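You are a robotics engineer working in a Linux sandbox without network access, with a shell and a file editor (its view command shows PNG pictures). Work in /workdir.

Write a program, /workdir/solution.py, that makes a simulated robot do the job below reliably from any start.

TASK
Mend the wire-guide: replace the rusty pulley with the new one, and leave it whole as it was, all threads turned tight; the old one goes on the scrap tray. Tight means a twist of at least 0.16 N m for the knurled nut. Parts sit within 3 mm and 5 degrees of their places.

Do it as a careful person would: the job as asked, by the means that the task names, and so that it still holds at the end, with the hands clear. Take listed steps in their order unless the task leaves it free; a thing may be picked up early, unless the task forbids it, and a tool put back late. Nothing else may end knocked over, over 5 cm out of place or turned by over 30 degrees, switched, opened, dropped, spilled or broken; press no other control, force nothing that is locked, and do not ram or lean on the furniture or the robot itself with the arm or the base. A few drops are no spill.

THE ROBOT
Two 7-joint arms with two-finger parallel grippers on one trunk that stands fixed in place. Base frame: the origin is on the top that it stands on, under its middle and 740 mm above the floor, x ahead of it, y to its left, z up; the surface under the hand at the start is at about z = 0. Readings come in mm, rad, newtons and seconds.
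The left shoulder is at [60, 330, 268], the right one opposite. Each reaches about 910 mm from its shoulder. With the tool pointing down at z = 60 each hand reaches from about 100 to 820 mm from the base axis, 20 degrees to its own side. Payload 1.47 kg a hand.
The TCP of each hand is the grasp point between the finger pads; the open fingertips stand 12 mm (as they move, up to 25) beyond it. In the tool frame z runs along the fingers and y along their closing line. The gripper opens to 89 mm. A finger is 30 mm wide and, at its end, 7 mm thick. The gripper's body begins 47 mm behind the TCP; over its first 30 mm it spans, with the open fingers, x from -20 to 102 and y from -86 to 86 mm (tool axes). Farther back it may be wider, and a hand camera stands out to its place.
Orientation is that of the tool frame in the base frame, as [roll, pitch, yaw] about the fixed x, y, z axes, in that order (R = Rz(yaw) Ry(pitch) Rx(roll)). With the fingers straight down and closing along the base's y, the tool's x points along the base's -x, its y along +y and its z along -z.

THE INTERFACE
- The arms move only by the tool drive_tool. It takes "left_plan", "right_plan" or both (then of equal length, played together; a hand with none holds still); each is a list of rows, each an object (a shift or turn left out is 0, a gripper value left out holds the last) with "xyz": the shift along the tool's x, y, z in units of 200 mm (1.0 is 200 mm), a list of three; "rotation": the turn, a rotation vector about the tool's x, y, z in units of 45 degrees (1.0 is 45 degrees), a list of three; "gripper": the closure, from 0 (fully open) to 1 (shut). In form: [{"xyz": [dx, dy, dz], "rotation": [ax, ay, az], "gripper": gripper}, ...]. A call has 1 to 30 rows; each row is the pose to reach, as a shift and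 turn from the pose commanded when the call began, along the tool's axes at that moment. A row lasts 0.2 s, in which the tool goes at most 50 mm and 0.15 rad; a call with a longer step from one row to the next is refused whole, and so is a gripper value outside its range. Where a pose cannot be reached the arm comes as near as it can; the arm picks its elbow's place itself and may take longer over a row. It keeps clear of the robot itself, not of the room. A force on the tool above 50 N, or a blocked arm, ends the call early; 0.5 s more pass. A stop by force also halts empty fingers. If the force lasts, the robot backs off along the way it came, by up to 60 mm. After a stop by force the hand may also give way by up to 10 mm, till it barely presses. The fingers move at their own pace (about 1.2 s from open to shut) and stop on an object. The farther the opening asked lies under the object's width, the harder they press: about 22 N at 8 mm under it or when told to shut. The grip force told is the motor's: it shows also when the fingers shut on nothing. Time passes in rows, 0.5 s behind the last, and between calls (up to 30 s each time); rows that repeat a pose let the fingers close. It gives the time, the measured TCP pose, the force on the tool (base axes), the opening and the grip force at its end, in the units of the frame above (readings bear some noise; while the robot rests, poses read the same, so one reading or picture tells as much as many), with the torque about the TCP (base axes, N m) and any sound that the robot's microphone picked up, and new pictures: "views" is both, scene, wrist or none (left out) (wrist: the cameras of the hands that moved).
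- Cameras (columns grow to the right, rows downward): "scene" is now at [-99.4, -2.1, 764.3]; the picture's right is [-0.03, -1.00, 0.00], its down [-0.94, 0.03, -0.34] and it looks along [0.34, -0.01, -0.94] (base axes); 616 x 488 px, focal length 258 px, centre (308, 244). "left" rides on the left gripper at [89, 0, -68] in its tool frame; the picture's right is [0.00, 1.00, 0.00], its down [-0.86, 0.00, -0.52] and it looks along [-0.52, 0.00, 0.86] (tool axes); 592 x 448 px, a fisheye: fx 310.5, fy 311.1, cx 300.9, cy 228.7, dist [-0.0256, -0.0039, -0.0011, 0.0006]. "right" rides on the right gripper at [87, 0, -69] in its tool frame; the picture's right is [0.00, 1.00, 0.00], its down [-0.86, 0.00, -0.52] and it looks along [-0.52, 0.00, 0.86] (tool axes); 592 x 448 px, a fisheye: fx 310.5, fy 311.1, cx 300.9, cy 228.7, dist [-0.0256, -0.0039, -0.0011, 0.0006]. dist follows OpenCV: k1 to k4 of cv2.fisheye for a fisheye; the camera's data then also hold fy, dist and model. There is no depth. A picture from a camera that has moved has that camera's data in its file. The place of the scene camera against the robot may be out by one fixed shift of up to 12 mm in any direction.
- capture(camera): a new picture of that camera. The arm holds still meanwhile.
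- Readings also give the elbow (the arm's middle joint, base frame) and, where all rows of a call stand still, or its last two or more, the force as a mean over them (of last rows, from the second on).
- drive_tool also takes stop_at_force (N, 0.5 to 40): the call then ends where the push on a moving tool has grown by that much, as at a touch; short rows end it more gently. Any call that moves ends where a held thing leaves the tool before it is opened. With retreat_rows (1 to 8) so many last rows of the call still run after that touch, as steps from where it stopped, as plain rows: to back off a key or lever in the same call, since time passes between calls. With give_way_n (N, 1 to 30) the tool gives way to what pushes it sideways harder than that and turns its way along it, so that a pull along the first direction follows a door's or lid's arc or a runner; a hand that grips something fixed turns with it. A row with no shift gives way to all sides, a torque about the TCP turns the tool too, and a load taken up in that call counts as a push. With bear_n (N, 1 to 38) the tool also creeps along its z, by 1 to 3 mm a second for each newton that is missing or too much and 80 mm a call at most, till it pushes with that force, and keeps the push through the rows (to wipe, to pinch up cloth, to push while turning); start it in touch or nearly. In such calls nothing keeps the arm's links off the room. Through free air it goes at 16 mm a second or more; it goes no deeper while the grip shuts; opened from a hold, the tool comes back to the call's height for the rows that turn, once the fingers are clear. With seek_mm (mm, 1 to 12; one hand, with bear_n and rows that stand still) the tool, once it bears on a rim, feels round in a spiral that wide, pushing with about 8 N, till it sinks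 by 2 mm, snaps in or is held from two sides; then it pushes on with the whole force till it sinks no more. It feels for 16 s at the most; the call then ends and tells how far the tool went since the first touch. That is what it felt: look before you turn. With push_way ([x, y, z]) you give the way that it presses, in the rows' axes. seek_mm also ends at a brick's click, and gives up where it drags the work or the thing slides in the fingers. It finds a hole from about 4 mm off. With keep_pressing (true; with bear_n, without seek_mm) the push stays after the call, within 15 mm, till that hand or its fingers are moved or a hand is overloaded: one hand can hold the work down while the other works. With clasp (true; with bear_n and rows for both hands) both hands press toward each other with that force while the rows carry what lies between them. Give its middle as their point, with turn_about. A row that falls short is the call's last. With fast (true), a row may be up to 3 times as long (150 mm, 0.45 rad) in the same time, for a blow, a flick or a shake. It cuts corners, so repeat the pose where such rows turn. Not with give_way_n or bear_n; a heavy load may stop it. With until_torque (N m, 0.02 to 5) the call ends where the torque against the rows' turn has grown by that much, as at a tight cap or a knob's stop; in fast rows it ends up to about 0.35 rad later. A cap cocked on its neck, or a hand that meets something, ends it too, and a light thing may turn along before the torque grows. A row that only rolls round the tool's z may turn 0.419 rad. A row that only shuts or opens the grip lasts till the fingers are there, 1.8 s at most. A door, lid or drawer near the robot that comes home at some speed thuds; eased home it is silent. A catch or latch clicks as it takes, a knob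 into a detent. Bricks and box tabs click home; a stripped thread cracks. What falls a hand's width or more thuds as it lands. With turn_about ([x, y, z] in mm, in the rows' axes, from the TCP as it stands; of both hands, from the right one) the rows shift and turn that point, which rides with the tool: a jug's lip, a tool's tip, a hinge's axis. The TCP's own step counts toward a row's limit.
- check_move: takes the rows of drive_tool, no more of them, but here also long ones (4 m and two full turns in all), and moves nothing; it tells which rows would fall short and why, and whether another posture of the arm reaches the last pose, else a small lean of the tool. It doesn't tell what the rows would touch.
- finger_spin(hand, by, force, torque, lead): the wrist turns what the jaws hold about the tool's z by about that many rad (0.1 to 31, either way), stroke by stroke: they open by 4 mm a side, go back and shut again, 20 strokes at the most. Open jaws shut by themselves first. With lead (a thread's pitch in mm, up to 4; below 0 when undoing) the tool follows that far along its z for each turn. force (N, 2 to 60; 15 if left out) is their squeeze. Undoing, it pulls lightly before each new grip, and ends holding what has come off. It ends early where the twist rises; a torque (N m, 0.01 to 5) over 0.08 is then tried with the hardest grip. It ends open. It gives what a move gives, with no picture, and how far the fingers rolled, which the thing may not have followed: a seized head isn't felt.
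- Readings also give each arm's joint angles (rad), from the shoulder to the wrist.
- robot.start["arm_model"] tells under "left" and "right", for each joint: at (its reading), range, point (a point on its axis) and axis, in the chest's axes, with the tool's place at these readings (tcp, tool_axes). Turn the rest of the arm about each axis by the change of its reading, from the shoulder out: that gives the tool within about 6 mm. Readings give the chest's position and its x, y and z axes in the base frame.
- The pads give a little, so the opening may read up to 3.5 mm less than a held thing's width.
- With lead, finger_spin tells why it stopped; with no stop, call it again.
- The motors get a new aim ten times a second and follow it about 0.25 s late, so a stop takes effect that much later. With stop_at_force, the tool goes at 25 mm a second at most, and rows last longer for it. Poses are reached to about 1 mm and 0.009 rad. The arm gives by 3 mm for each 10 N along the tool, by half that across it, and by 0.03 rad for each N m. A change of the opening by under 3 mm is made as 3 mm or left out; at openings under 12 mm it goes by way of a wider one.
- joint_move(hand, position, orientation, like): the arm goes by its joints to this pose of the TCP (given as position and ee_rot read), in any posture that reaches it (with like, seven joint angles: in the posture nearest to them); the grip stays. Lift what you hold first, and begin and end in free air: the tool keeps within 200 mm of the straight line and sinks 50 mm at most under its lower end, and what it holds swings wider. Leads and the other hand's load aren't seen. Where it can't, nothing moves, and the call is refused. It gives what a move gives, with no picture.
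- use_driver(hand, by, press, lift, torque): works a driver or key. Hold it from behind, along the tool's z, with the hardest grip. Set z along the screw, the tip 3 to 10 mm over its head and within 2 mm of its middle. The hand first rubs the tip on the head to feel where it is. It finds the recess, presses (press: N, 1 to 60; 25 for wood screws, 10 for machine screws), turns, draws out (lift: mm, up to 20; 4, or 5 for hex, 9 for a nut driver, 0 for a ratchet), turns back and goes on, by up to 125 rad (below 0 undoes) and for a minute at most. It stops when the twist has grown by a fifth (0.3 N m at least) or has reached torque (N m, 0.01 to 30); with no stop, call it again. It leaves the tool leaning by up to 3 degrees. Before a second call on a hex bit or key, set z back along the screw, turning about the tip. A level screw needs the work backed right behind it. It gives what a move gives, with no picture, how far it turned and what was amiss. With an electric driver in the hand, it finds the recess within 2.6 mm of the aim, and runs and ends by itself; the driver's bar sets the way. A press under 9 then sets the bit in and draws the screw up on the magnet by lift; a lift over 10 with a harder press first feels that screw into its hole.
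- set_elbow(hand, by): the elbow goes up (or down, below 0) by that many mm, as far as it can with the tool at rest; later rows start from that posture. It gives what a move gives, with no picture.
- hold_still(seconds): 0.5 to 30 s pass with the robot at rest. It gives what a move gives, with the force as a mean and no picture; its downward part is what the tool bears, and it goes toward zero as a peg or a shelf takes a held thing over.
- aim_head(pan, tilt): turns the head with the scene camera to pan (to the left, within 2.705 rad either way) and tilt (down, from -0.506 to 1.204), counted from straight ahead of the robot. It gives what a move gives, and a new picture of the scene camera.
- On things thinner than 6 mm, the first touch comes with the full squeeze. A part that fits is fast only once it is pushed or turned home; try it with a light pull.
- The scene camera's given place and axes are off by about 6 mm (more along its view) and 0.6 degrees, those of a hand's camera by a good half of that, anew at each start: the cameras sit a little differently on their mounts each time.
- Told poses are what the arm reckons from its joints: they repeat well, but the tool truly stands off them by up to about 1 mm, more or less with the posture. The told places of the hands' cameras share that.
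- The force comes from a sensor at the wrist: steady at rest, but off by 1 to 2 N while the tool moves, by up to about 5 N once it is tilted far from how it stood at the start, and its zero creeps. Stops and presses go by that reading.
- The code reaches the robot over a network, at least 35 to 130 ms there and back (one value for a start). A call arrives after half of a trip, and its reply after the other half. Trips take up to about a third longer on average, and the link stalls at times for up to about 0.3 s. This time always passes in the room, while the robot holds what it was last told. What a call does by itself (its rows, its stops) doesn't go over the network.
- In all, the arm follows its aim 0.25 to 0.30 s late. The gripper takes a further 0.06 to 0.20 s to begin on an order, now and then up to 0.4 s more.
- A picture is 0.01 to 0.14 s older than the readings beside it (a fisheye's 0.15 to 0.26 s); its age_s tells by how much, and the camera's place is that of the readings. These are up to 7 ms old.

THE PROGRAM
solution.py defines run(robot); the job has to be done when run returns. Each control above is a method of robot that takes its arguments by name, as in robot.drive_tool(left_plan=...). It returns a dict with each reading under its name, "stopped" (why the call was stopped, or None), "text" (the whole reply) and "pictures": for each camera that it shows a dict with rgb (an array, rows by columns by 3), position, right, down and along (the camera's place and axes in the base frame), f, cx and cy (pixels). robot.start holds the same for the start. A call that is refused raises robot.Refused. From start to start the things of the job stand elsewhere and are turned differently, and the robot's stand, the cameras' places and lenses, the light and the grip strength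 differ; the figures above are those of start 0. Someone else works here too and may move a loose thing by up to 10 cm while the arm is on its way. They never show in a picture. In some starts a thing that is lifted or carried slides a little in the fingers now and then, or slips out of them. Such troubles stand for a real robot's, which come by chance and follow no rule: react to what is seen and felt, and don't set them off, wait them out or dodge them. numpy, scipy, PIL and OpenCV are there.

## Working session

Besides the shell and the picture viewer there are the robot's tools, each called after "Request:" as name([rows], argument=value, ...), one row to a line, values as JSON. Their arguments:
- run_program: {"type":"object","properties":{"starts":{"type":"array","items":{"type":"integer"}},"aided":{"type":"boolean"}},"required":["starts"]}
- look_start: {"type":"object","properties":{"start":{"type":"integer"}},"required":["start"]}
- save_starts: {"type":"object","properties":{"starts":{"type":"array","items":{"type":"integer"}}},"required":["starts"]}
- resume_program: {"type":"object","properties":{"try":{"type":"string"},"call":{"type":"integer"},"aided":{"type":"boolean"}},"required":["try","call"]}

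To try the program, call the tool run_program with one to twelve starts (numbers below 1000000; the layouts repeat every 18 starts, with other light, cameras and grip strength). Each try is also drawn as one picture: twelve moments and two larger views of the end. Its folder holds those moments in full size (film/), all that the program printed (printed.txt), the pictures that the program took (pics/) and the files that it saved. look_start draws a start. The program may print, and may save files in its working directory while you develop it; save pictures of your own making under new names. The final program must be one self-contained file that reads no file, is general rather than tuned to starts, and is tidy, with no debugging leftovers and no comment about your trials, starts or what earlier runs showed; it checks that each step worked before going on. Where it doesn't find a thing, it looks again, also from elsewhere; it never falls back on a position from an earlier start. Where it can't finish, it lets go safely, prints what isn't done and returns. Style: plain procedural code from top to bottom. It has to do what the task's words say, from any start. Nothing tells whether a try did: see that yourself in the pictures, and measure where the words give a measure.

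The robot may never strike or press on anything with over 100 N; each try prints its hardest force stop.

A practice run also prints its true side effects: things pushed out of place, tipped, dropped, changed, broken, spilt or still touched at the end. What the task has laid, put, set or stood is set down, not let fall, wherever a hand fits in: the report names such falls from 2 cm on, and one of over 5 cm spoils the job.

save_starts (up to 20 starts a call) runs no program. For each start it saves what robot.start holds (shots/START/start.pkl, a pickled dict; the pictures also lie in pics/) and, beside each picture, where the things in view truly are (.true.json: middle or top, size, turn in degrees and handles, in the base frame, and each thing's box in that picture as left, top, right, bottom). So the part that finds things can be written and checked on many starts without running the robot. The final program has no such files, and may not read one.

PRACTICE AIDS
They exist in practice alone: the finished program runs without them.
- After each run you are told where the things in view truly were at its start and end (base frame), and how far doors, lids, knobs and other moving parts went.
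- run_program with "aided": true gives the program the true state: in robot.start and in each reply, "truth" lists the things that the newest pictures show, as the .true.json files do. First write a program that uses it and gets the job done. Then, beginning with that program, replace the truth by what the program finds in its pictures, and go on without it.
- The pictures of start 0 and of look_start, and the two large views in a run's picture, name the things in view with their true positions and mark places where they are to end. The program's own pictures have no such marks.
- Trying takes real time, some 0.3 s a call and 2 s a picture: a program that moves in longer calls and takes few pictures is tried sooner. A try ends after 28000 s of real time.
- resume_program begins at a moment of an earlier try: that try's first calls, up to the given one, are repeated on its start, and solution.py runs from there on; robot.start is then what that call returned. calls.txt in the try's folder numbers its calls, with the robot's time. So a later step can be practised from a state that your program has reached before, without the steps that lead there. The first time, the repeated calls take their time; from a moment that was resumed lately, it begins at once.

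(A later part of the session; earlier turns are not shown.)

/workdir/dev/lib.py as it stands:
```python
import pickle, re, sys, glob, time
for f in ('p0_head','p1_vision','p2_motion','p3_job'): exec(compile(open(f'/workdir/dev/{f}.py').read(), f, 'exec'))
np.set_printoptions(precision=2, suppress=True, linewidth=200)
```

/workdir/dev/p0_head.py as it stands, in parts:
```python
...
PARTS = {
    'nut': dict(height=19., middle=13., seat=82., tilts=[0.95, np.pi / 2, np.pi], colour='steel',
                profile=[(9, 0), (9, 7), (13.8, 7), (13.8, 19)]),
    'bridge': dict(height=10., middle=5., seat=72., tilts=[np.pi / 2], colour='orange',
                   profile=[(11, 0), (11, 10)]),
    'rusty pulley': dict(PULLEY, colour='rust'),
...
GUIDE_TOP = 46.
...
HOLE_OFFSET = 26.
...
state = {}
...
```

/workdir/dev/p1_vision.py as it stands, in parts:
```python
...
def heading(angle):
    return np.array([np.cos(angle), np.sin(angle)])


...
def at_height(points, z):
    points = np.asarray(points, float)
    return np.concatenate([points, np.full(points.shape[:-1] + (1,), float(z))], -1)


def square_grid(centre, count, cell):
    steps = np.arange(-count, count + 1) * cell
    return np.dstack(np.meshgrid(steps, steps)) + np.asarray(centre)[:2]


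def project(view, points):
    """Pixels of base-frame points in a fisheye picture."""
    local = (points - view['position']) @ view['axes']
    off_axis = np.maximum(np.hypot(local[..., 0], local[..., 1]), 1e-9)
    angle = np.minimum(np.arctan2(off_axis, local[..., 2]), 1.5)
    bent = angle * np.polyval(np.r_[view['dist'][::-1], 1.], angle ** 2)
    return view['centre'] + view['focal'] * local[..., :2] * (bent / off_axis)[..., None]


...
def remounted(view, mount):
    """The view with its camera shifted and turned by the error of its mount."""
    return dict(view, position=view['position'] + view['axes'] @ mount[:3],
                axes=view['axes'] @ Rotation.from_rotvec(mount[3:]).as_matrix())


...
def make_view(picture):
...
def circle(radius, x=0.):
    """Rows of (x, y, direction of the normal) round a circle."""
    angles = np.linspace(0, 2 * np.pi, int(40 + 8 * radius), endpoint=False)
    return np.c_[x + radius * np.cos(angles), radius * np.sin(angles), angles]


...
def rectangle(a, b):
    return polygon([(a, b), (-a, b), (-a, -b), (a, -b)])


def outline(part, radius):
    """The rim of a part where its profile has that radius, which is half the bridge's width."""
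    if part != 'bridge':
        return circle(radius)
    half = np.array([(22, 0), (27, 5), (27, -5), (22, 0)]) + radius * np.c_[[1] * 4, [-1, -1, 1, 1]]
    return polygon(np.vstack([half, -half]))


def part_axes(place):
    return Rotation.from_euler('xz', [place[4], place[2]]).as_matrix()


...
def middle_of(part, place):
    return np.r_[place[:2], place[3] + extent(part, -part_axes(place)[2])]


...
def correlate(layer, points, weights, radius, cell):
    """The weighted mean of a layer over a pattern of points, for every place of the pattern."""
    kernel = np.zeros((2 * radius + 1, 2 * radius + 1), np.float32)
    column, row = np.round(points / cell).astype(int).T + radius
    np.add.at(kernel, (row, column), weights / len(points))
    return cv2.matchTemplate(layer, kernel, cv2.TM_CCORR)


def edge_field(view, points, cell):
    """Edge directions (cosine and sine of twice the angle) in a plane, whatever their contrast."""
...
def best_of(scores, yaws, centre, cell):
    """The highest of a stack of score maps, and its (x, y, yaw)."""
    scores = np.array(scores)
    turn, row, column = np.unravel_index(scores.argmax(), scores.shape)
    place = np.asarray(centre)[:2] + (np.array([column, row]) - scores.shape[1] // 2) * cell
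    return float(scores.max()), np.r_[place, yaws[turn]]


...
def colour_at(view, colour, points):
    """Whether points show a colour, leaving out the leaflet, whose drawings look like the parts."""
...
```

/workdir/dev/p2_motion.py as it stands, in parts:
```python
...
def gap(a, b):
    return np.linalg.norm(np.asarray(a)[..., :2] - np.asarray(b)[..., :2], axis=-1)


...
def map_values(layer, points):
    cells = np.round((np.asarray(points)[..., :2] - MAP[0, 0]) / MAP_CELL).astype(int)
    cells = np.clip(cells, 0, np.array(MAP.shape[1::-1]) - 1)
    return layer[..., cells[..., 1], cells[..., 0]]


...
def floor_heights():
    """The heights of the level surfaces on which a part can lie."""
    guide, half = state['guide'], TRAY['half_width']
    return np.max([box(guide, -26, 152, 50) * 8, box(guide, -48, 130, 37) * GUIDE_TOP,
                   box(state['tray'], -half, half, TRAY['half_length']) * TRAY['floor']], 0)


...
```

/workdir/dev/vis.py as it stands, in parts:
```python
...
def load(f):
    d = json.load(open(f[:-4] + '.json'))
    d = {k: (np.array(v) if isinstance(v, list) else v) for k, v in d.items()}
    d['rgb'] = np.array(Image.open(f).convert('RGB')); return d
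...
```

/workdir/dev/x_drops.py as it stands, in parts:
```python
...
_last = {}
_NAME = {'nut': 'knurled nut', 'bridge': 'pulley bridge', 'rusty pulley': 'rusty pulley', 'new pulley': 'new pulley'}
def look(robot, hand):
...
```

View /tmp/a.png

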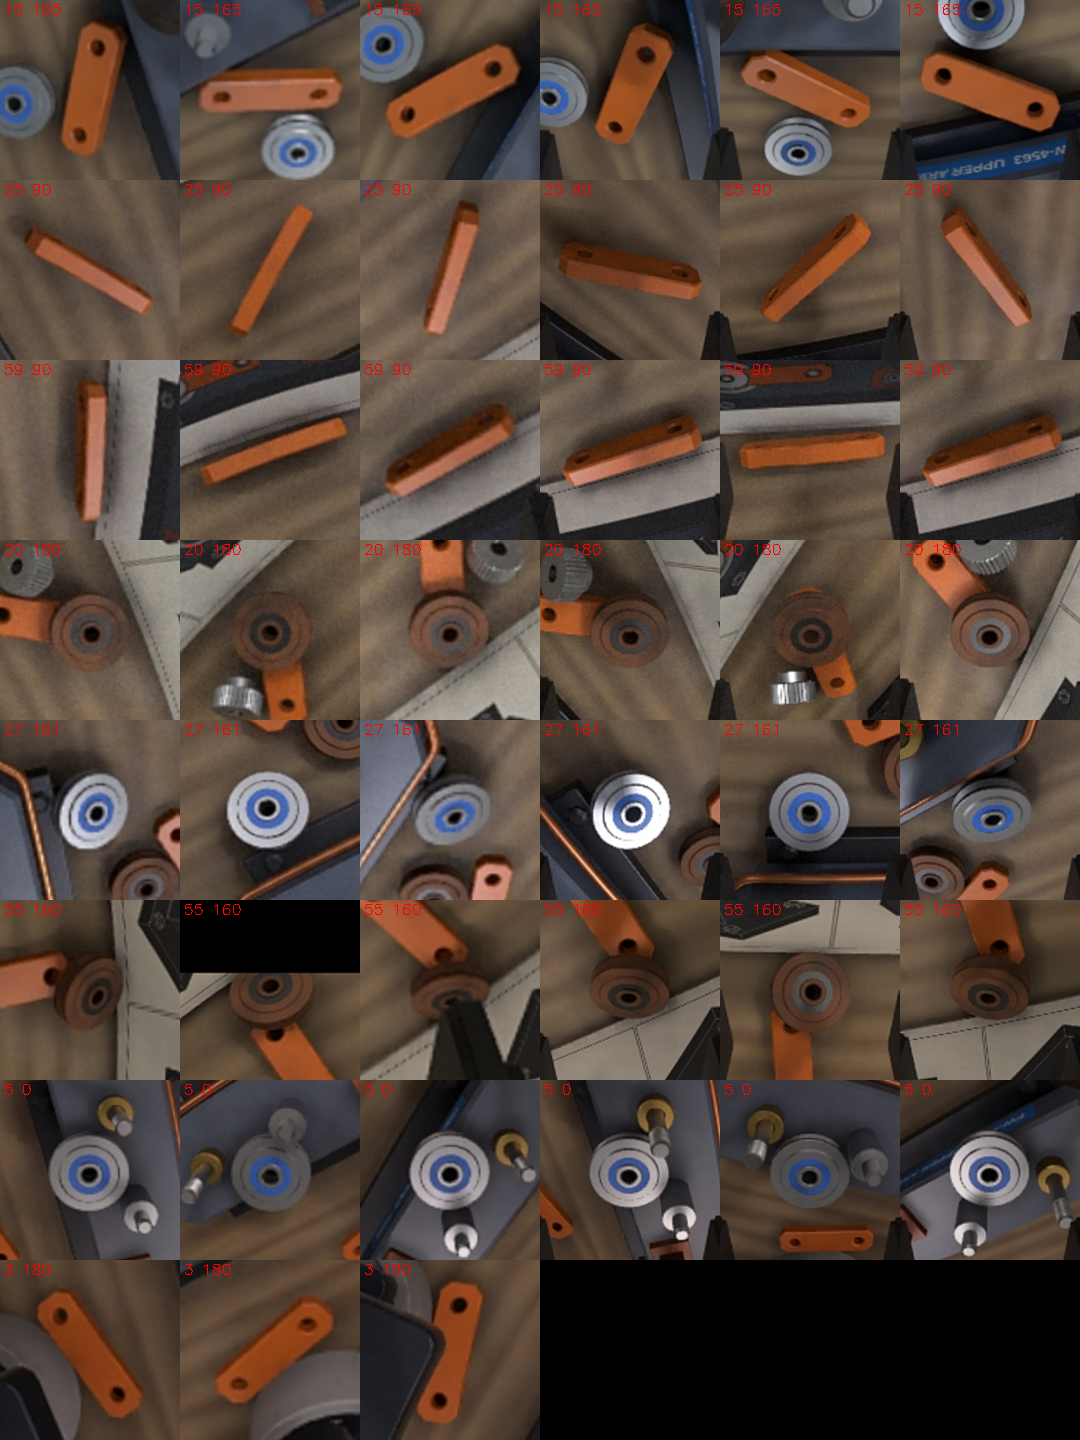

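```bash
cd /workdir && mkdir -p dev/old019 && cp dev/p?_*.py dev/old019/
cat > /tmp/v2.py <<'E'
exec(open('/workdir/dev/lib.py').read())
PARTS['nut'].update(tilts=[0.89,np.pi/2,np.pi],profile=[(8,0),(8,7),(13.8,7),(13.8,19)])
PARTS['bridge'].update(tilts=[0.4,1.08,np.pi/2])
for p in ('new pulley','rusty pulley'): PARTS[p].update(tilts=[0.34,1.08,np.pi/2])

def level_edges(rows, z):
    return np.c_[at_height(rows[:, :2], z), at_height(heading(rows[:, 2] + np.pi / 2).T, 0)]

def upright_edges(rows, heights):
    return np.array([(x, y, z, 0, 0, 1) for x, y, _ in rows for z in heights])

def part_model(part, whole):
    if part == 'nut':
        top = [(circle(13.5), 19), (circle(4.3), 19)]
        rest = [(circle(13.5), 7), (circle(7.8), 0), (circle(4.3), 0)]
        lines = [upright_edges(circle(13.5)[::3], (9, 13, 17)), upright_edges(circle(7.8)[::5], (2,5))]
        paint = [(circle(8.8), 19), (circle(6), 0), (circle(11), 7), (circle(13.5), 13)]
    elif part == 'bridge':
        top = [(rows, 10) for rows in (outline(part, 10.5), circle(4.6, HOLE_OFFSET), circle(4.6, -HOLE_OFFSET))]
        rest = [(rows, 0) for rows, _ in top]
        lines = [upright_edges([r for r in outline(part,10.5)[::5] if abs(r[0])>32], (1,3,5,7,9))]
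        paint = [(rectangle(32, 8), 10), (rectangle(32, 8), 0), (rectangle(32, 10.7), 5)]
    else:
        top = [(circle(r), z) for r, z in ((20.5, 11.5), (10.7, 12.4), (6.7, 14), (4.3, 14))]
        rest = [(rows, 14 - z) for rows, z in top]
        lines = []
        r = 8.8 if part == 'new pulley' else 17.5
        paint = [(circle(r), 13), (circle(r), 1)]
    edges = [level_edges(*e) for e in top + rest * whole] + lines * whole
    mid = [0, 0, PARTS[part]['middle'], 0, 0, 0]
    return np.vstack(edges) - mid, np.vstack([level_edges(*e) for e in (paint if whole else paint[:1])]) - mid

import functools
part_model=functools.lru_cache(None)(part_model)

def unhidden(part, rows, way):
    radii, heights = np.transpose(PARTS[part]['profile'])
    x, y, z = (rows[:, None, :3] + np.geomspace(1, 30, 9)[:, None] * way / np.linalg.norm(way)).T
    radius = np.maximum(abs(x) - 27, abs(y)) if part == 'bridge' else np.hypot(x, y)
    return rows[(radius + 0.6 > np.interp(z + PARTS[part]['middle'], heights, radii, 0, 0)).all(0)]

def as_seen(view, part, place, middle, rows, level):
    axes = part_axes(place)
    eye = view['position'] - middle
    rows = unhidden(part, rows, eye @ axes)
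    rays = np.array([rows[:, :3], rows[:, :3] + rows[:, 3:]]) @ axes.T - eye
    start, end = eye[:2] + rays[..., :2] * (level - view['position'][2]) / rays[..., 2:]
    return start, np.arctan2(*(end - start).T[::-1]) + np.pi / 2, np.linalg.norm(end-start,axis=1)

def score_maps(view, part, place, reach, cell, yaws, gate=True):
    edges, paint = part_model(part, bool(place[4] != 0))
    middle = middle_of(part, place)
    level = place[3] + PARTS[part]['height'] if place[4] == 0 else middle[2] + 5
    pats = [(as_seen(view, part, np.r_[place[:2], yaw, place[3:]], middle, edges, level), as_seen(view, part, np.r_[place[:2], yaw, place[3:]], middle, paint[::4], level)[0]) for yaw in yaws]
    radius = int(max(max(abs(p[0][0]).max(), abs(p[1]).max(initial=0)) for p in pats) / cell) + 2
    points = at_height(square_grid(place, int(reach / cell) + radius, cell), level)
    cosine, sine = edge_field(view, points, cell)
    colour = colour_at(view, PARTS[part]['colour'], points)
    S,C=[],[]
    for (pattern, normals, w), spots in pats:
        w = w / w.mean()
        S.append(correlate(cosine, pattern, w*np.cos(2*normals), radius, cell) + correlate(sine, pattern, w*np.sin(2*normals), radius, cell))
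        C.append(correlate(colour, spots, 1., radius, cell) if len(spots) else 0*S[-1]+1)
    return np.array(S), np.array(C)

cases=pickle.load(open('/tmp/cases.pkl','rb'))
def setup(i):
    c=cases[i]; state.clear(); state.update(pickle.load(open(f"/workdir/runs/020_start{c['start']}/state.pkl",'rb'))); state.update(c['state'])
    return c,[(k,remounted(make_view(p),c['state']['mount'][h])) for k,h,p in c['views']]
if __name__=='__main__':
  for i in map(int,sys.argv[1:]):
    c,views=setup(i); part=c['part']; t=c['truth']; t0=time.time()
    print(i,part,t['centre'],t['tilt'])
    foot=float(map_values(floor_heights(),t['centre']))
    for tilt in [0]+PARTS[part]['tilts']:
        yaws=np.arange(0,2*np.pi,0.06 if part=='bridge' else 0.17) if part=='bridge' or 0<tilt<3 else [0.]
        R=[score_maps(v,part,np.r_[t['centre'][:2],0,foot,tilt],10,0.5,yaws) for k,v in views]
        T=np.array([S.max((1,2)) for S,C in R]); y=T.sum(0).argmax()
        print('  ',round(tilt,2),'single',T.max(1),'joint',T[:,y],'%.2f'%yaws[y],'share',np.array([C[y].ravel()[S[y].argmax()] for S,C in R]).round(1))
E
python3 /tmp/v2.py 0 22 28 18 51 57 6 34 49 40
```

```text
0 nut [193.0, 134.0, 14.0] 90
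   0 single [0.44 0.26 0.24 0.3  0.27 0.34] joint [0.44 0.26 0.24 0.3  0.27 0.34] 0.00 share [0.7 0.4 0.8 0.7 0.7 0.7]
   0.89 single [0.3  0.26 0.27 0.3  0.3  0.25] joint [0.24 0.17 0.27 0.29 0.29 0.22] 4.25 share [0.7 0.7 0.7 0.6 0.6 0.6]
   1.57 single [0.49 0.62 0.57 0.49 0.5  0.45] joint [0.49 0.62 0.57 0.49 0.5  0.45] 2.55 share [0.4 0.9 1.  0.4 0.4 0.4]
   3.14 single [0.3  0.24 0.18 0.25 0.25 0.24] joint [0.3  0.24 0.18 0.25 0.25 0.24] 0.00 share [0.7 0.7 0.5 0.7 0.7 0.7]
22 nut [329.0, 227.0, 14.0] 90
   0 single [0.34 0.21 0.28 0.26 0.23 0.24] joint [0.34 0.21 0.28 0.26 0.23 0.24] 0.00 share [0.8 0.4 0.4 0.6 0.6 0.7]
   0.89 single [0.28 0.22 0.29 0.22 0.22 0.27] joint [0.26 0.2  0.29 0.22 0.19 0.18] 5.61 share [0.6 0.5 0.4 0.6 0.6 0.6]
   1.57 single [0.37 0.41 0.42 0.36 0.36 0.43] joint [0.37 0.41 0.42 0.36 0.36 0.43] 3.91 share [0.6 0.5 0.4 0.5 0.5 0.4]
   3.14 single [0.27 0.22 0.23 0.17 0.17 0.23] joint [0.27 0.22 0.23 0.17 0.17 0.23] 0.00 share [0.6 0.8 0.7 0.6 0.6 0.7]
28 nut [85.0, -254.0, 14.0] 90
   0 single [0.21 0.09 0.14] joint [0.21 0.09 0.14] 0.00 share [0.9 0.  1. ]
   0.89 single [0.33 0.24 0.29] joint [0.31 0.24 0.24] 2.55 share [0.5 0.  0.4]
   1.57 single [0.39 0.19 0.35] joint [0.37 0.14 0.35] 3.91 share [0.6 0.2 0.5]
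   3.14 single [0.21 0.09 0.21] joint [0.21 0.09 0.21] 0.00 share [0.5 0.1 0.5]
18 nut [274.0, -9.0, 12.0] 51
   0 single [0.34 0.32 0.4  0.24 0.2  0.47] joint [0.34 0.32 0.4  0.24 0.2  0.47] 0.00 share [0.8 0.7 1.  1.  1.  1. ]
   0.89 single [0.46 0.4  0.48 0.57 0.5  0.46] joint [0.43 0.4  0.46 0.57 0.5  0.46] 3.74 share [0.9 0.4 0.9 0.9 0.9 0.8]
   1.57 single [0.27 0.22 0.24 0.28 0.24 0.23] joint [0.22 0.22 0.21 0.2  0.24 0.22] 2.21 share [0.6 0.6 0.4 1.  1.  0.5]
   3.14 single [0.31 0.23 0.26 0.21 0.16 0.28] joint [0.31 0.23 0.26 0.21 0.16 0.28] 0.00 share [0.5 0.4 0.6 0.6 0.7 0.6]
51 nut [314.0, 280.0, 12.0] 51
   0 single [0.   0.26 0.41 0.27 0.26 0.31] joint [0.   0.26 0.41 0.27 0.26 0.31] 0.00 share [0.  1.  1.  0.8 0.5 1. ]
   0.89 single [0.   0.47 0.72 0.48 0.44 0.5 ] joint [0.   0.47 0.71 0.48 0.44 0.5 ] 4.59 share [0.  0.9 0.8 0.4 0.5 0.8]
   1.57 single [0.   0.32 0.32 0.25 0.23 0.26] joint [0.   0.31 0.25 0.2  0.23 0.15] 4.59 share [0.  0.2 0.6 0.3 0.3 0.5]
   3.14 single [0.   0.23 0.3  0.2  0.21 0.19] joint [0.   0.23 0.3  0.2  0.21 0.19] 0.00 share [0.  0.8 0.9 0.4 0.7 0.7]
57 nut [237.0, 151.0, 12.0] 51
   0 single [0.3  0.31 0.33 0.45 0.65 0.21] joint [0.3  0.31 0.33 0.45 0.65 0.21] 0.00 share [1.  0.9 0.5 1.  1.  0.5]
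   0.89 single [0.4  0.49 0.36 0.53 0.65 0.39] joint [0.39 0.49 0.36 0.52 0.65 0.39] 1.53 share [0.9 0.9 0.5 0.6 0.7 0.5]
   1.57 single [0.24 0.29 0.28 0.25 0.23 0.32] joint [0.23 0.17 0.28 0.17 0.22 0.22] 1.53 share [0.3 0.3 0.3 0.5 0.9 0.4]
   3.14 single [0.2  0.24 0.25 0.22 0.24 0.23] joint [0.2  0.24 0.25 0.22 0.24 0.23] 0.00 share [0.8 0.6 0.4 0.9 0.6 0.6]
6 nut [523.0, -152.0, 10.0] 180
   0 single [0.56 0.59 0.57 0.45 0.44 0.58] joint [0.56 0.59 0.57 0.45 0.44 0.58] 0.00 share [0.8 1.  1.  1.  1.  1. ]
   0.89 single [0.35 0.49 0.44 0.4  0.35 0.39] joint [0.29 0.49 0.38 0.19 0.31 0.19] 4.59 share [0.7 0.9 0.8 0.8 0.6 0.8]
   1.57 single [0.3  0.44 0.33 0.37 0.33 0.35] joint [0.25 0.34 0.31 0.25 0.25 0.27] 1.70 share [0.4 0.6 0.4 0.7 0.5 0.6]
   3.14 single [0.48 0.62 0.58 0.64 0.59 0.64] joint [0.48 0.62 0.58 0.64 0.59 0.64] 0.00 share [0.8 0.8 0.8 0.8 0.8 0.8]
34 nut [308.0, -126.0, 10.0] 180
   0 single [0.57 0.61 0.53 0.41 0.36 0.39] joint [0.57 0.61 0.53 0.41 0.36 0.39] 0.00 share [1. 1. 1. 1. 1. 1.]
   0.89 single [0.56 0.48 0.55 0.39 0.36 0.36] joint [0.56 0.48 0.4  0.24 0.17 0.34] 3.23 share [0.7 0.6 0.6 0.7 0.7 0.6]
   1.57 single [0.42 0.28 0.46 0.31 0.3  0.3 ] joint [0.4  0.25 0.45 0.28 0.23 0.29] 3.57 share [0.7 0.9 0.7 0.6 0.5 0.5]
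   3.14 single [0.58 0.65 0.54 0.6  0.54 0.66] joint [0.58 0.65 0.54 0.6  0.54 0.66] 0.00 share [0.8 0.8 0.7 0.8 0.8 0.8]
49 nut [348.0, 90.0, 10.0] 0
   0 single [0.91 0.91 0.8  0.85 0.83 0.85] joint [0.91 0.91 0.8  0.85 0.83 0.85] 0.00 share [1. 1. 1. 1. 1. 1.]
   0.89 single [0.66 0.51 0.47 0.35 0.34 0.5 ] joint [0.66 0.34 0.47 0.23 0.21 0.49] 4.25 share [0.9 0.9 0.9 0.9 0.9 1. ]
   1.57 single [0.26 0.3  0.34 0.27 0.26 0.25] joint [0.22 0.27 0.34 0.26 0.21 0.19] 4.42 share [0.9 0.2 1.  0.9 0.5 0.4]
   3.14 single [0.38 0.38 0.34 0.34 0.36 0.25] joint [0.38 0.38 0.34 0.34 0.36 0.25] 0.00 share [0.7 0.8 0.5 0.9 0.9 0.6]
40 nut [172.0, 206.0, 56.0] 0
   0 single [0.89 0.85 0.87 0.87 0.84 0.87] joint [0.89 0.85 0.87 0.87 0.84 0.87] 0.00 share [1. 1. 1. 1. 1. 1.]
   0.89 single [0.46 0.48 0.43 0.56 0.51 0.56] joint [0.46 0.36 0.42 0.55 0.19 0.51] 2.89 share [0.8 0.9 0.9 0.8 0.8 0.8]
   1.57 single [0.28 0.29 0.31 0.24 0.27 0.29] joint [0.26 0.29 0.31 0.21 0.2  0.21] 6.12 share [0.7 0.8 0.8 0.6 0.7 0.6]
   3.14 single [0.41 0.35 0.46 0.28 0.27 0.25] joint [0.41 0.35 0.46 0.28 0.27 0.25] 0.00 share [0.9 0.9 1.  0.8 0.9 0.8]
```

```bash
cd /workdir && cat > /tmp/v3.py <<'E'
import sys; sys.path.insert(0,'/tmp')
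from v2 import *
from PIL import Image
rows=[]
for i,tilt,yaw,ks in ((0,np.pi/2,2.55,(1,3,5)),(22,np.pi/2,3.91,(1,3,5)),(57,.89,1.53,(3,4,5)),(51,.89,4.59,(3,4,5)),(34,np.pi,0,(3,5)),(44,np.pi,0,(1,)),(18,.89,3.74,(1,3,5))):
    c,views=setup(i); part=c['part']; t=c['truth']
    for k in ks:
        v=views[k][1]; yaws=yaw+np.arange(-3,4)*.03; pl=np.r_[t['centre'][:2],0,0,tilt]
        S,C=score_maps(v,part,pl,8,0.25,yaws); sc,pose=best_of(S,yaws,pl,0.25); pl[:3]=pose
        m=middle_of(part,pl); ax=part_axes(pl); E=unhidden(part,part_model(part,True)[0],(v['position']-m)@ax)
        u=project(v,m); r=22*310/np.linalg.norm(m-v['position']); M=np.array([[130/r,0,130-130/r*u[0]],[0,130/r,130-130/r*u[1]]])
        im=cv2.warpAffine(c['views'][k][2]['rgb'],M,(260,260),flags=cv2.INTER_CUBIC); im=np.clip(im*1.5,0,255).astype(np.uint8)
        for p in project(v,m+E[:,:3]@ax.T): q=M@np.r_[p,1]; im[int(q[1]+.5),int(q[0]+.5)]=(0,255,0)
        cv2.putText(im,f'{i} {sc:.2f} {(pl[:2]-t["centre"][:2]).round(1)}',(3,14),0,.5,(255,0,0),1); rows.append(im)
Image.fromarray(np.vstack([np.hstack(rows[k:k+6]) for k in range(0,18,6)])).save('/tmp/a.png')
E
python3 /tmp/v3.py
```

```text
(no output)
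```

View /tmp/a.png

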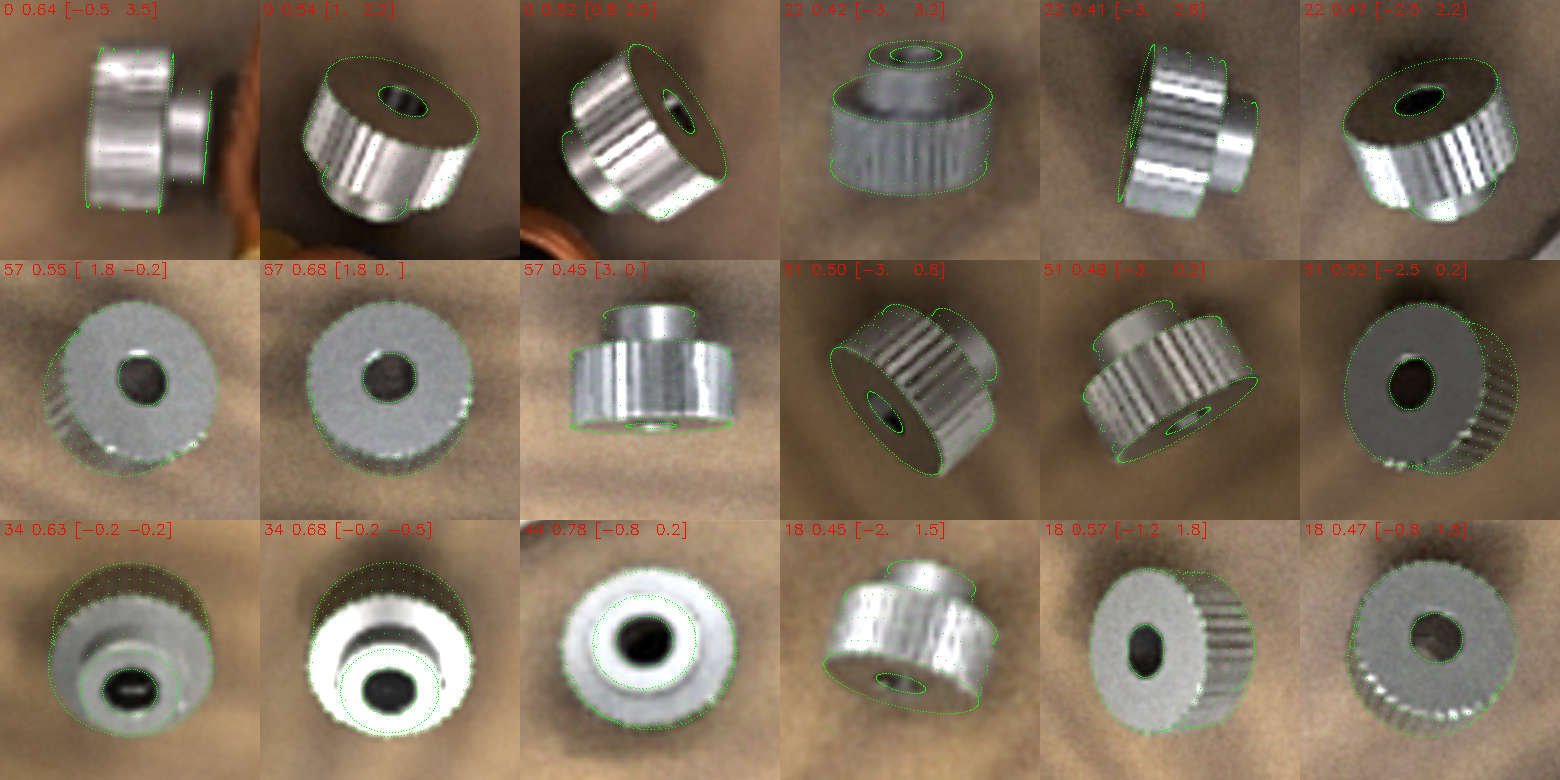

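```bash
cd /workdir && cat > /tmp/v4.py <<'E'
import sys; sys.path.insert(0,'/tmp')
from v2 import *
def cands(view, part, centre, reach):
    floors=floor_heights(); out=[]
    tile=view['position'][2]/3.5
    for spot in square_grid(centre,int(reach/tile),tile).reshape(-1,2):
        cells=square_grid(spot,int(tile/4)+3,2.)
        for foot in (0.,GUIDE_TOP):
            mine=abs(map_values(floors,cells)-foot)<10
            if (colour_at(view,PARTS[part]['colour'],at_height(cells,foot+15))*mine).sum()*4<60: continue
            for tilt in [0]+PARTS[part]['tilts']:
                yaws=np.arange(0,2*np.pi,0.08 if part=='bridge' else 0.26) if part=='bridge' or 0<tilt<3 else [0.]
                pl=np.r_[spot,0,foot,tilt]
                S,C=score_maps(view,part,pl,tile/2+2,1.,yaws)
                sc,pose=best_of(S*np.minimum((2 if tilt==0 else 3)*C,1),yaws,pl,1.)
                if abs(map_values(floors,pose)-foot)<10: out.append((sc,np.r_[pose,foot,tilt]))
    out.sort(key=lambda o:-o[0]); res=[]
    for sc,pl in out:
        if all(gap(pl,q)>15 for _,q in res): res.append((sc,pl))
    return res
for i in map(int,sys.argv[1:]):
    c,views=setup(i); part=c['part']; t=c['truth']
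    print(i,part,t and (t['centre'],t['tilt']),'guide',state['guide'][:2].round(),'new',state['at']['new pulley'][:2].round())
    for k,v in views[:3]:
        t0=time.time(); R=cands(v,part,state['at'][part],260)
        print('   ',' '.join(f"{'*' if t and gap(p,t['centre'])<12 else ''}{s:.2f}[{p[0]:.0f},{p[1]:.0f},{p[3]:.0f},{p[4]:.1f}]" for s,p in R[:4]),f'{time.time()-t0:.0f}s')
E
python3 /tmp/v4.py 0 22 28 18 51 57 6 34 49 40 10
```

```text
0 nut ([193.0, 134.0, 14.0], 90) guide [169.  70.] new [ 69. 229.]
    0.44[76,224,0,3.1] 0.43[27,17,0,1.6] 0.42[192,-14,46,1.6] *0.42[193,136,0,0.0] 2s
    0.49[108,362,0,1.6] 0.48[34,337,0,1.6] *0.46[192,137,0,1.6] 0.41[52,298,0,1.6] 2s
    *0.49[195,137,0,1.6] 0.48[128,-29,0,1.6] 0.40[375,188,0,0.9] 0.40[-61,-105,0,1.6] 2s
22 nut ([329.0, 227.0, 14.0], 90) guide [170.  70.] new [261. 228.]
    0.50[37,-24,0,1.6] 0.49[257,228,0,3.1] 0.49[212,-42,0,1.6] 0.47[320,-97,0,1.6] 2s
    0.47[39,352,0,1.6] 0.46[61,347,0,1.6] 0.44[43,273,0,1.6] 0.42[16,300,0,0.9] 2s
    0.49[259,227,0,3.1] 0.48[189,11,46,1.6] 0.46[326,-112,0,1.6] 0.45[159,-74,0,1.6] 2s
28 nut ([85.0, -254.0, 14.0], 90) guide [170.  70.] new [218. 114.]
    0.51[21,-55,0,1.6] 0.47[225,117,0,3.1] 0.44[196,36,46,1.6] 0.41[211,-43,0,1.6] 2s
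    0.48[222,117,0,0.9] 0.45[7,-55,0,1.6] 0.43[74,293,0,1.6] 0.43[25,272,0,1.6] 2s
    0.49[226,112,0,0.9] 0.45[188,17,46,1.6] 0.45[158,-33,46,3.1] 0.43[137,91,46,1.6] 2s
18 nut ([274.0, -9.0, 12.0], 51) guide [170. -30.] new [ 93. 209.]
    *0.47[272,-6,0,0.9] 0.42[-35,38,0,1.6] 0.42[-15,-237,0,1.6] 0.42[139,-165,0,0.9] 2s
    0.54[167,-160,46,1.6] 0.44[141,-170,0,1.6] 0.41[93,204,0,1.6] 0.41[112,-302,0,0.9] 2s
    0.48[159,-136,46,0.9] *0.46[272,-6,0,0.9] 0.45[-24,37,0,1.6] 0.40[114,-319,0,1.6] 2s
51 nut ([314.0, 280.0, 12.0], 51) guide [170.  70.] new [236. 132.]
    0.47[194,2,46,1.6] 0.46[238,128,0,0.9] 0.46[185,-71,0,1.6] 0.43[197,36,46,1.6] 2s
    0.46[236,134,0,0.9] 0.44[40,354,0,1.6] 0.42[13,303,0,0.9] 0.41[1,377,0,1.6] 2s
    *0.63[312,281,0,0.9] 0.55[137,4,46,1.6] 0.53[137,28,46,1.6] 0.52[131,-36,0,1.6] 2s
57 nut ([237.0, 151.0, 12.0], 51) guide [170.  70.] new [125. 217.]
    0.48[194,20,46,1.6] 0.45[119,220,0,0.9] 0.44[272,-22,0,1.6] 0.43[321,-123,0,1.6] 2s
    0.51[18,392,0,1.6] 0.44[1,391,0,1.6] *0.44[239,151,0,0.9] 0.43[297,54,0,1.6] 2s
    0.49[123,221,0,3.1] 0.42[132,34,0,1.6] 0.41[18,-130,0,1.6] 0.40[152,22,46,1.6] 2s
6 nut ([523.0, -152.0, 10.0], 180) guide [380. -20.] new [ 465. -136.]
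    *0.48[522,-152,0,3.1] 0.47[401,120,0,1.6] 0.42[329,151,0,1.6] 0.40[401,62,46,1.6] 1s
    *0.57[517,-152,0,0.0] 0.55[339,37,0,1.6] 0.47[404,130,0,0.0] 0.46[338,-35,0,1.6] 2s
    *0.57[522,-150,0,0.0] 0.42[369,113,0,0.0] 0.40[347,37,46,0.9] 0.37[307,135,0,0.9] 1s
34 nut ([308.0, -126.0, 10.0], 180) guide [170.  70.] new [135. 163.]
    *0.56[306,-118,0,0.0] 0.41[33,264,0,1.6] 0.41[-21,40,0,1.6] 0.41[22,-38,0,1.6] 2s
    *0.60[308,-122,0,0.0] 0.51[58,15,0,1.6] 0.50[43,278,0,1.6] 0.49[28,266,0,1.6] 2s
    *0.55[306,-124,0,3.1] 0.50[130,61,0,1.6] 0.50[132,-19,0,1.6] 0.47[159,-32,46,3.1] 2s
49 nut ([348.0, 90.0, 10.0], 0) guide [170.  70.] new [236. 132.]
    *0.89[348,89,0,0.0] 0.49[241,134,0,3.1] 0.47[7,-53,0,1.6] 0.42[374,185,0,1.6] 2s
    *0.90[348,89,0,0.0] 0.50[131,314,0,1.6] 0.49[31,319,0,1.6] 0.47[15,317,0,1.6] 2s
    *0.81[348,89,0,0.0] 0.55[136,12,46,1.6] 0.51[111,-44,0,1.6] 0.50[134,78,46,1.6] 2s
40 nut ([172.0, 206.0, 56.0], 0) guide [169. 170.] new [283. 152.]
    *0.83[172,205,46,0.0] 0.51[190,86,46,1.6] 0.48[190,130,46,1.6] 0.44[47,-3,0,1.6] 3s
    *0.87[171,206,46,0.0] 0.48[211,42,0,1.6] 0.48[274,151,0,3.1] 0.47[-24,395,0,1.6] 2s
    *0.85[172,206,46,0.0] 0.45[158,65,46,0.9] 0.44[272,151,0,3.1] 0.41[86,402,0,1.6] 3s
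10 nut None guide [120.  70.] new [199. 251.]
    0.48[148,61,46,1.6] 0.48[145,-11,46,1.6] 0.47[148,93,46,1.6] 0.44[335,213,0,1.6] 2s
    0.46[275,237,0,3.1] 0.43[-37,328,0,1.6] 0.43[-60,1,0,1.6] 0.43[55,340,0,1.6] 2s
    0.53[270,235,0,0.0] 0.51[391,-147,0,1.6] 0.50[80,-44,0,1.6] 0.45[358,-133,0,1.6] 2s
```

```bash
cd /workdir && python3 - <<'E'
s=open('/tmp/v2.py').read()
s=s.replace("""        w = w / w.mean()
        S.append(correlate(cosine, pattern, w*np.cos(2*normals), radius, cell) + correlate(sine, pattern, w*np.sin(2*normals), radius, cell))
""","""        d = w*np.exp(2j*normals); g=(d*d.sum().conj()).real>0
        a,b=[np.maximum(correlate(cosine, pattern[k], d[k].real/w[k].mean(), radius, cell) + correlate(sine, pattern[k], d[k].imag/w[k].mean(), radius, cell),0) for k in (g,~g)]
        S.append(2*a*b/(a+b+1e-6))
""")
s=s.replace("upright_edges(circle(13.5)[::3], (9, 13, 17)), upright_edges(circle(7.8)[::5], (2,5))","upright_edges(circle(13.5)[::2], (9, 11,13,15, 17)), upright_edges(circle(7.8)[::4], (2,3.5,5))")
open('/tmp/v2.py','w').write(s)
s=open('/tmp/v4.py').read()
s=s.replace("if abs(map_values(floors,pose)-foot)<10:","if abs(map_values(floors,pose)-foot)<10 and map_values(state['robot'],pose)==0 and all(gap(pose,q)>20 for n,q in state['at'].items() if n!=part):")
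open('/tmp/v4.py','w').write(s)
E
python3 /tmp/v4.py 0 22 28 18 51 57 6 34 49 40 10; python3 /tmp/v2.py 0 22 18 51 57 6 34 49 | cut -c1-90
```

```text
0 nut ([193.0, 134.0, 14.0], 90) guide [169.  70.] new [ 69. 229.]
    *0.42[193,136,0,0.0] 0.40[368,226,0,1.6] 0.38[138,-102,0,1.6] 0.36[400,-119,0,0.9] 3s
    *0.47[192,137,0,1.6] 0.30[162,-36,46,0.9] 0.28[-31,334,0,0.0] 0.28[-52,365,0,0.9] 2s
    *0.49[195,137,0,1.6] 0.35[194,-76,0,0.9] 0.34[-62,-99,0,0.9] 0.32[156,-31,46,3.1] 3s
22 nut ([329.0, 227.0, 14.0], 90) guide [170.  70.] new [261. 228.]
    *0.40[327,230,0,1.6] 0.36[371,231,0,1.6] 0.26[152,-38,46,0.9] 0.25[208,-57,0,0.0] 3s
    *0.34[326,231,0,1.6] 0.33[128,-55,0,0.9] 0.28[166,-31,46,0.9] 0.26[-16,331,0,0.9] 2s
    *0.42[327,229,0,1.6] 0.34[23,-88,0,0.9] 0.34[159,-76,0,1.6] 0.33[160,-32,46,3.1] 2s
28 nut ([85.0, -254.0, 14.0], 90) guide [170.  70.] new [218. 114.]
    0.33[189,-33,46,0.9] 0.33[445,-105,0,0.9] 0.33[136,-72,0,0.9] 0.28[369,191,0,1.6] 3s
    0.35[128,-47,0,0.0] 0.31[156,-28,46,0.9] 0.29[-38,338,0,0.9] 0.25[-31,-62,0,1.6] 2s
    0.43[158,-33,46,3.1] 0.33[407,-81,0,0.9] 0.30[26,-58,0,0.9] 0.29[153,-74,0,0.9] 2s
18 nut ([274.0, -9.0, 12.0], 51) guide [170. -30.] new [ 93. 209.]
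    0.41[139,-165,0,0.9] *0.39[272,-7,0,0.9] 0.33[190,-137,46,0.9] 0.33[156,-135,46,0.9] 2s
    *0.41[272,-7,0,0.9] 0.35[157,-127,46,0.9] 0.30[134,-140,0,3.1] 0.27[88,179,0,0.9] 3s
    0.42[159,-136,46,0.9] *0.42[269,-2,0,0.0] 0.39[150,-170,0,0.9] 0.30[186,-135,46,0.9] 2s
51 nut ([314.0, 280.0, 12.0], 51) guide [170.  70.] new [236. 132.]
    0.40[140,-85,0,0.0] 0.32[207,-60,0,0.0] 0.28[355,231,0,1.6] 0.26[159,-33,46,3.1] 2s
    *0.41[311,281,0,0.9] 0.34[132,-54,0,0.0] 0.29[173,-69,0,0.9] 0.28[164,-31,46,0.9] 2s
    *0.55[312,281,0,0.9] 0.34[159,-33,46,3.1] 0.32[156,-84,0,0.9] 0.29[376,257,0,0.9] 2s
57 nut ([237.0, 151.0, 12.0], 51) guide [170.  70.] new [125. 217.]
    0.36[142,-86,0,0.0] *0.36[239,151,0,0.9] 0.27[139,-105,0,1.6] 0.26[160,-34,46,0.9] 3s
    *0.42[239,151,0,0.9] 0.38[135,-56,0,0.0] 0.33[-33,331,0,0.9] 0.32[176,-69,0,0.9] 3s
    0.37[157,-87,0,0.0] *0.34[233,160,0,0.0] 0.31[11,-100,0,0.9] 0.29[137,105,46,1.6] 2s
6 nut ([523.0, -152.0, 10.0], 180) guide [380. -20.] new [ 465. -136.]
    *0.47[522,-152,0,0.0] 0.29[305,146,0,0.9] 0.27[421,-34,0,0.0] 0.26[422,108,0,0.0] 2s
    *0.57[517,-152,0,0.0] 0.46[404,130,0,0.0] 0.31[390,83,46,3.1] 0.29[361,72,46,0.9] 2s
    *0.57[522,-150,0,0.0] 0.41[369,112,0,0.0] 0.35[418,118,0,0.9] 0.32[392,81,46,0.0] 1s
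34 nut ([308.0, -126.0, 10.0], 180) guide [170.  70.] new [135. 163.]
    *0.56[306,-118,0,0.0] 0.36[191,-36,46,0.9] 0.36[133,-62,0,0.9] 0.31[162,-34,46,3.1] 2s
    *0.60[308,-122,0,0.0] 0.36[162,-6,46,0.9] 0.35[119,300,0,0.9] 0.33[129,-39,0,0.0] 2s
    *0.52[303,-118,0,0.9] 0.44[159,-32,46,3.1] 0.34[156,-62,0,0.0] 0.28[170,4,46,0.9] 2s
49 nut ([348.0, 90.0, 10.0], 0) guide [170.  70.] new [236. 132.]
    *0.89[348,89,0,0.0] 0.36[374,185,0,1.6] 0.35[188,-33,46,0.9] 0.31[160,-20,46,0.9] 2s
    *0.90[348,89,0,0.0] 0.32[159,-10,46,0.9] 0.30[132,-47,0,0.0] 0.28[156,-39,46,0.9] 2s
    *0.80[348,89,0,0.0] 0.43[159,-34,46,3.1] 0.34[181,-35,46,0.9] 0.33[162,-70,0,3.1] 2s
40 nut ([172.0, 206.0, 56.0], 0) guide [169. 170.] new [283. 152.]
    *0.83[172,205,46,0.0] 0.39[151,20,0,0.9] 0.34[159,66,46,3.1] 0.33[426,-56,0,0.9] 3s
    *0.87[171,206,46,0.0] 0.34[137,33,0,0.9] 0.31[187,62,46,0.9] 0.31[161,71,46,1.6] 3s
    *0.85[172,206,46,0.0] 0.39[158,68,46,3.1] 0.39[179,64,46,0.9] 0.36[162,36,0,1.6] 3s
10 nut None guide [120.  70.] new [199. 251.]
    0.32[327,213,0,1.6] 0.30[91,-76,0,1.6] 0.29[-40,329,0,0.9] 0.29[-24,324,0,0.0] 2s
    0.44[274,231,0,0.0] 0.31[133,305,0,0.9] 0.28[-36,333,0,0.9] 0.27[114,-24,46,0.9] 2s
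    0.53[270,235,0,0.0] 0.39[109,-32,46,3.1] 0.35[143,-74,0,0.9] 0.35[114,-72,0,0.0] 3s
0 nut [193.0, 134.0, 14.0] 90
   0 single [0.42 0.26 0.23 0.25 0.24 0.34] joint [0.42 0.26 0.23 0.25 0.24 0.34] 0.00 sha
   0.89 single [0.29 0.26 0.25 0.27 0.28 0.23] joint [0.26 0.13 0.16 0.25 0.26 0.19] 2.72 
   1.57 single [0.51 0.59 0.56 0.48 0.49 0.46] joint [0.51 0.59 0.56 0.48 0.49 0.46] 2.55 
   3.14 single [0.27 0.24 0.17 0.24 0.23 0.23] joint [0.27 0.24 0.17 0.24 0.23 0.23] 0.00 
22 nut [329.0, 227.0, 14.0] 90
   0 single [0.32 0.21 0.28 0.23 0.23 0.2 ] joint [0.32 0.21 0.28 0.23 0.23 0.2 ] 0.00 sha
   0.89 single [0.26 0.19 0.27 0.2  0.19 0.24] joint [0.23 0.19 0.27 0.15 0.12 0.15] 5.61 
   1.57 single [0.41 0.41 0.43 0.38 0.38 0.42] joint [0.41 0.41 0.43 0.38 0.38 0.42] 3.91 
   3.14 single [0.25 0.21 0.22 0.16 0.15 0.21] joint [0.25 0.21 0.22 0.16 0.15 0.21] 0.00 
18 nut [274.0, -9.0, 12.0] 51
   0 single [0.34 0.3  0.39 0.24 0.19 0.47] joint [0.34 0.3  0.39 0.24 0.19 0.47] 0.00 sha
   0.89 single [0.42 0.41 0.43 0.52 0.45 0.44] joint [0.39 0.41 0.42 0.52 0.45 0.44] 3.74 
   1.57 single [0.25 0.22 0.22 0.21 0.23 0.21] joint [0.22 0.19 0.21 0.19 0.23 0.2 ] 2.21 
   3.14 single [0.27 0.21 0.25 0.2  0.14 0.26] joint [0.27 0.21 0.25 0.2  0.14 0.26] 0.00 
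51 nut [314.0, 280.0, 12.0] 51
   0 single [0.   0.26 0.41 0.27 0.25 0.3 ] joint [0.   0.26 0.41 0.27 0.25 0.3 ] 0.00 sha
   0.89 single [0.   0.45 0.66 0.45 0.44 0.45] joint [0.   0.45 0.6  0.45 0.44 0.45] 4.59 
   1.57 single [0.   0.31 0.28 0.23 0.24 0.21] joint [0.   0.3  0.23 0.18 0.18 0.15] 0.00 
   3.14 single [0.   0.2  0.32 0.18 0.17 0.18] joint [0.   0.2  0.32 0.18 0.17 0.18] 0.00 
57 nut [237.0, 151.0, 12.0] 51
   0 single [0.3  0.31 0.33 0.45 0.64 0.19] joint [0.3  0.31 0.33 0.45 0.64 0.19] 0.00 sha
   0.89 single [0.37 0.47 0.36 0.49 0.61 0.41] joint [0.36 0.47 0.36 0.47 0.61 0.41] 1.53 
   1.57 single [0.21 0.22 0.25 0.19 0.22 0.24] joint [0.18 0.16 0.25 0.17 0.19 0.24] 1.53 
   3.14 single [0.19 0.21 0.23 0.21 0.23 0.22] joint [0.19 0.21 0.23 0.21 0.23 0.22] 0.00 
6 nut [523.0, -152.0, 10.0] 180
   0 single [0.56 0.59 0.57 0.43 0.44 0.58] joint [0.56 0.59 0.57 0.43 0.44 0.58] 0.00 sha
   0.89 single [0.28 0.48 0.4  0.38 0.34 0.36] joint [0.26 0.48 0.36 0.2  0.29 0.2 ] 4.59 
   1.57 single [0.3  0.41 0.32 0.35 0.31 0.33] joint [0.3  0.31 0.25 0.32 0.25 0.25] 0.68 
   3.14 single [0.45 0.52 0.54 0.59 0.53 0.59] joint [0.45 0.52 0.54 0.59 0.53 0.59] 0.00 
34 nut [308.0, -126.0, 10.0] 180
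   0 single [0.57 0.61 0.52 0.39 0.36 0.38] joint [0.57 0.61 0.52 0.39 0.36 0.38] 0.00 sha
   0.89 single [0.56 0.45 0.55 0.38 0.35 0.35] joint [0.56 0.45 0.38 0.23 0.16 0.34] 3.23 
   1.57 single [0.4  0.28 0.44 0.29 0.29 0.29] joint [0.38 0.27 0.44 0.28 0.22 0.28] 3.57 
   3.14 single [0.48 0.59 0.45 0.56 0.48 0.6 ] joint [0.48 0.59 0.45 0.56 0.48 0.6 ] 0.00 
49 nut [348.0, 90.0, 10.0] 0
   0 single [0.91 0.91 0.8  0.85 0.83 0.85] joint [0.91 0.91 0.8  0.85 0.83 0.85] 0.00 sha
   0.89 single [0.6  0.46 0.45 0.31 0.32 0.46] joint [0.6  0.32 0.44 0.23 0.2  0.46] 4.25 
   1.57 single [0.26 0.27 0.23 0.26 0.24 0.24] joint [0.24 0.17 0.21 0.21 0.21 0.24] 4.08 
   3.14 single [0.36 0.36 0.29 0.31 0.34 0.24] joint [0.36 0.36 0.29 0.31 0.34 0.24] 0.00 
```

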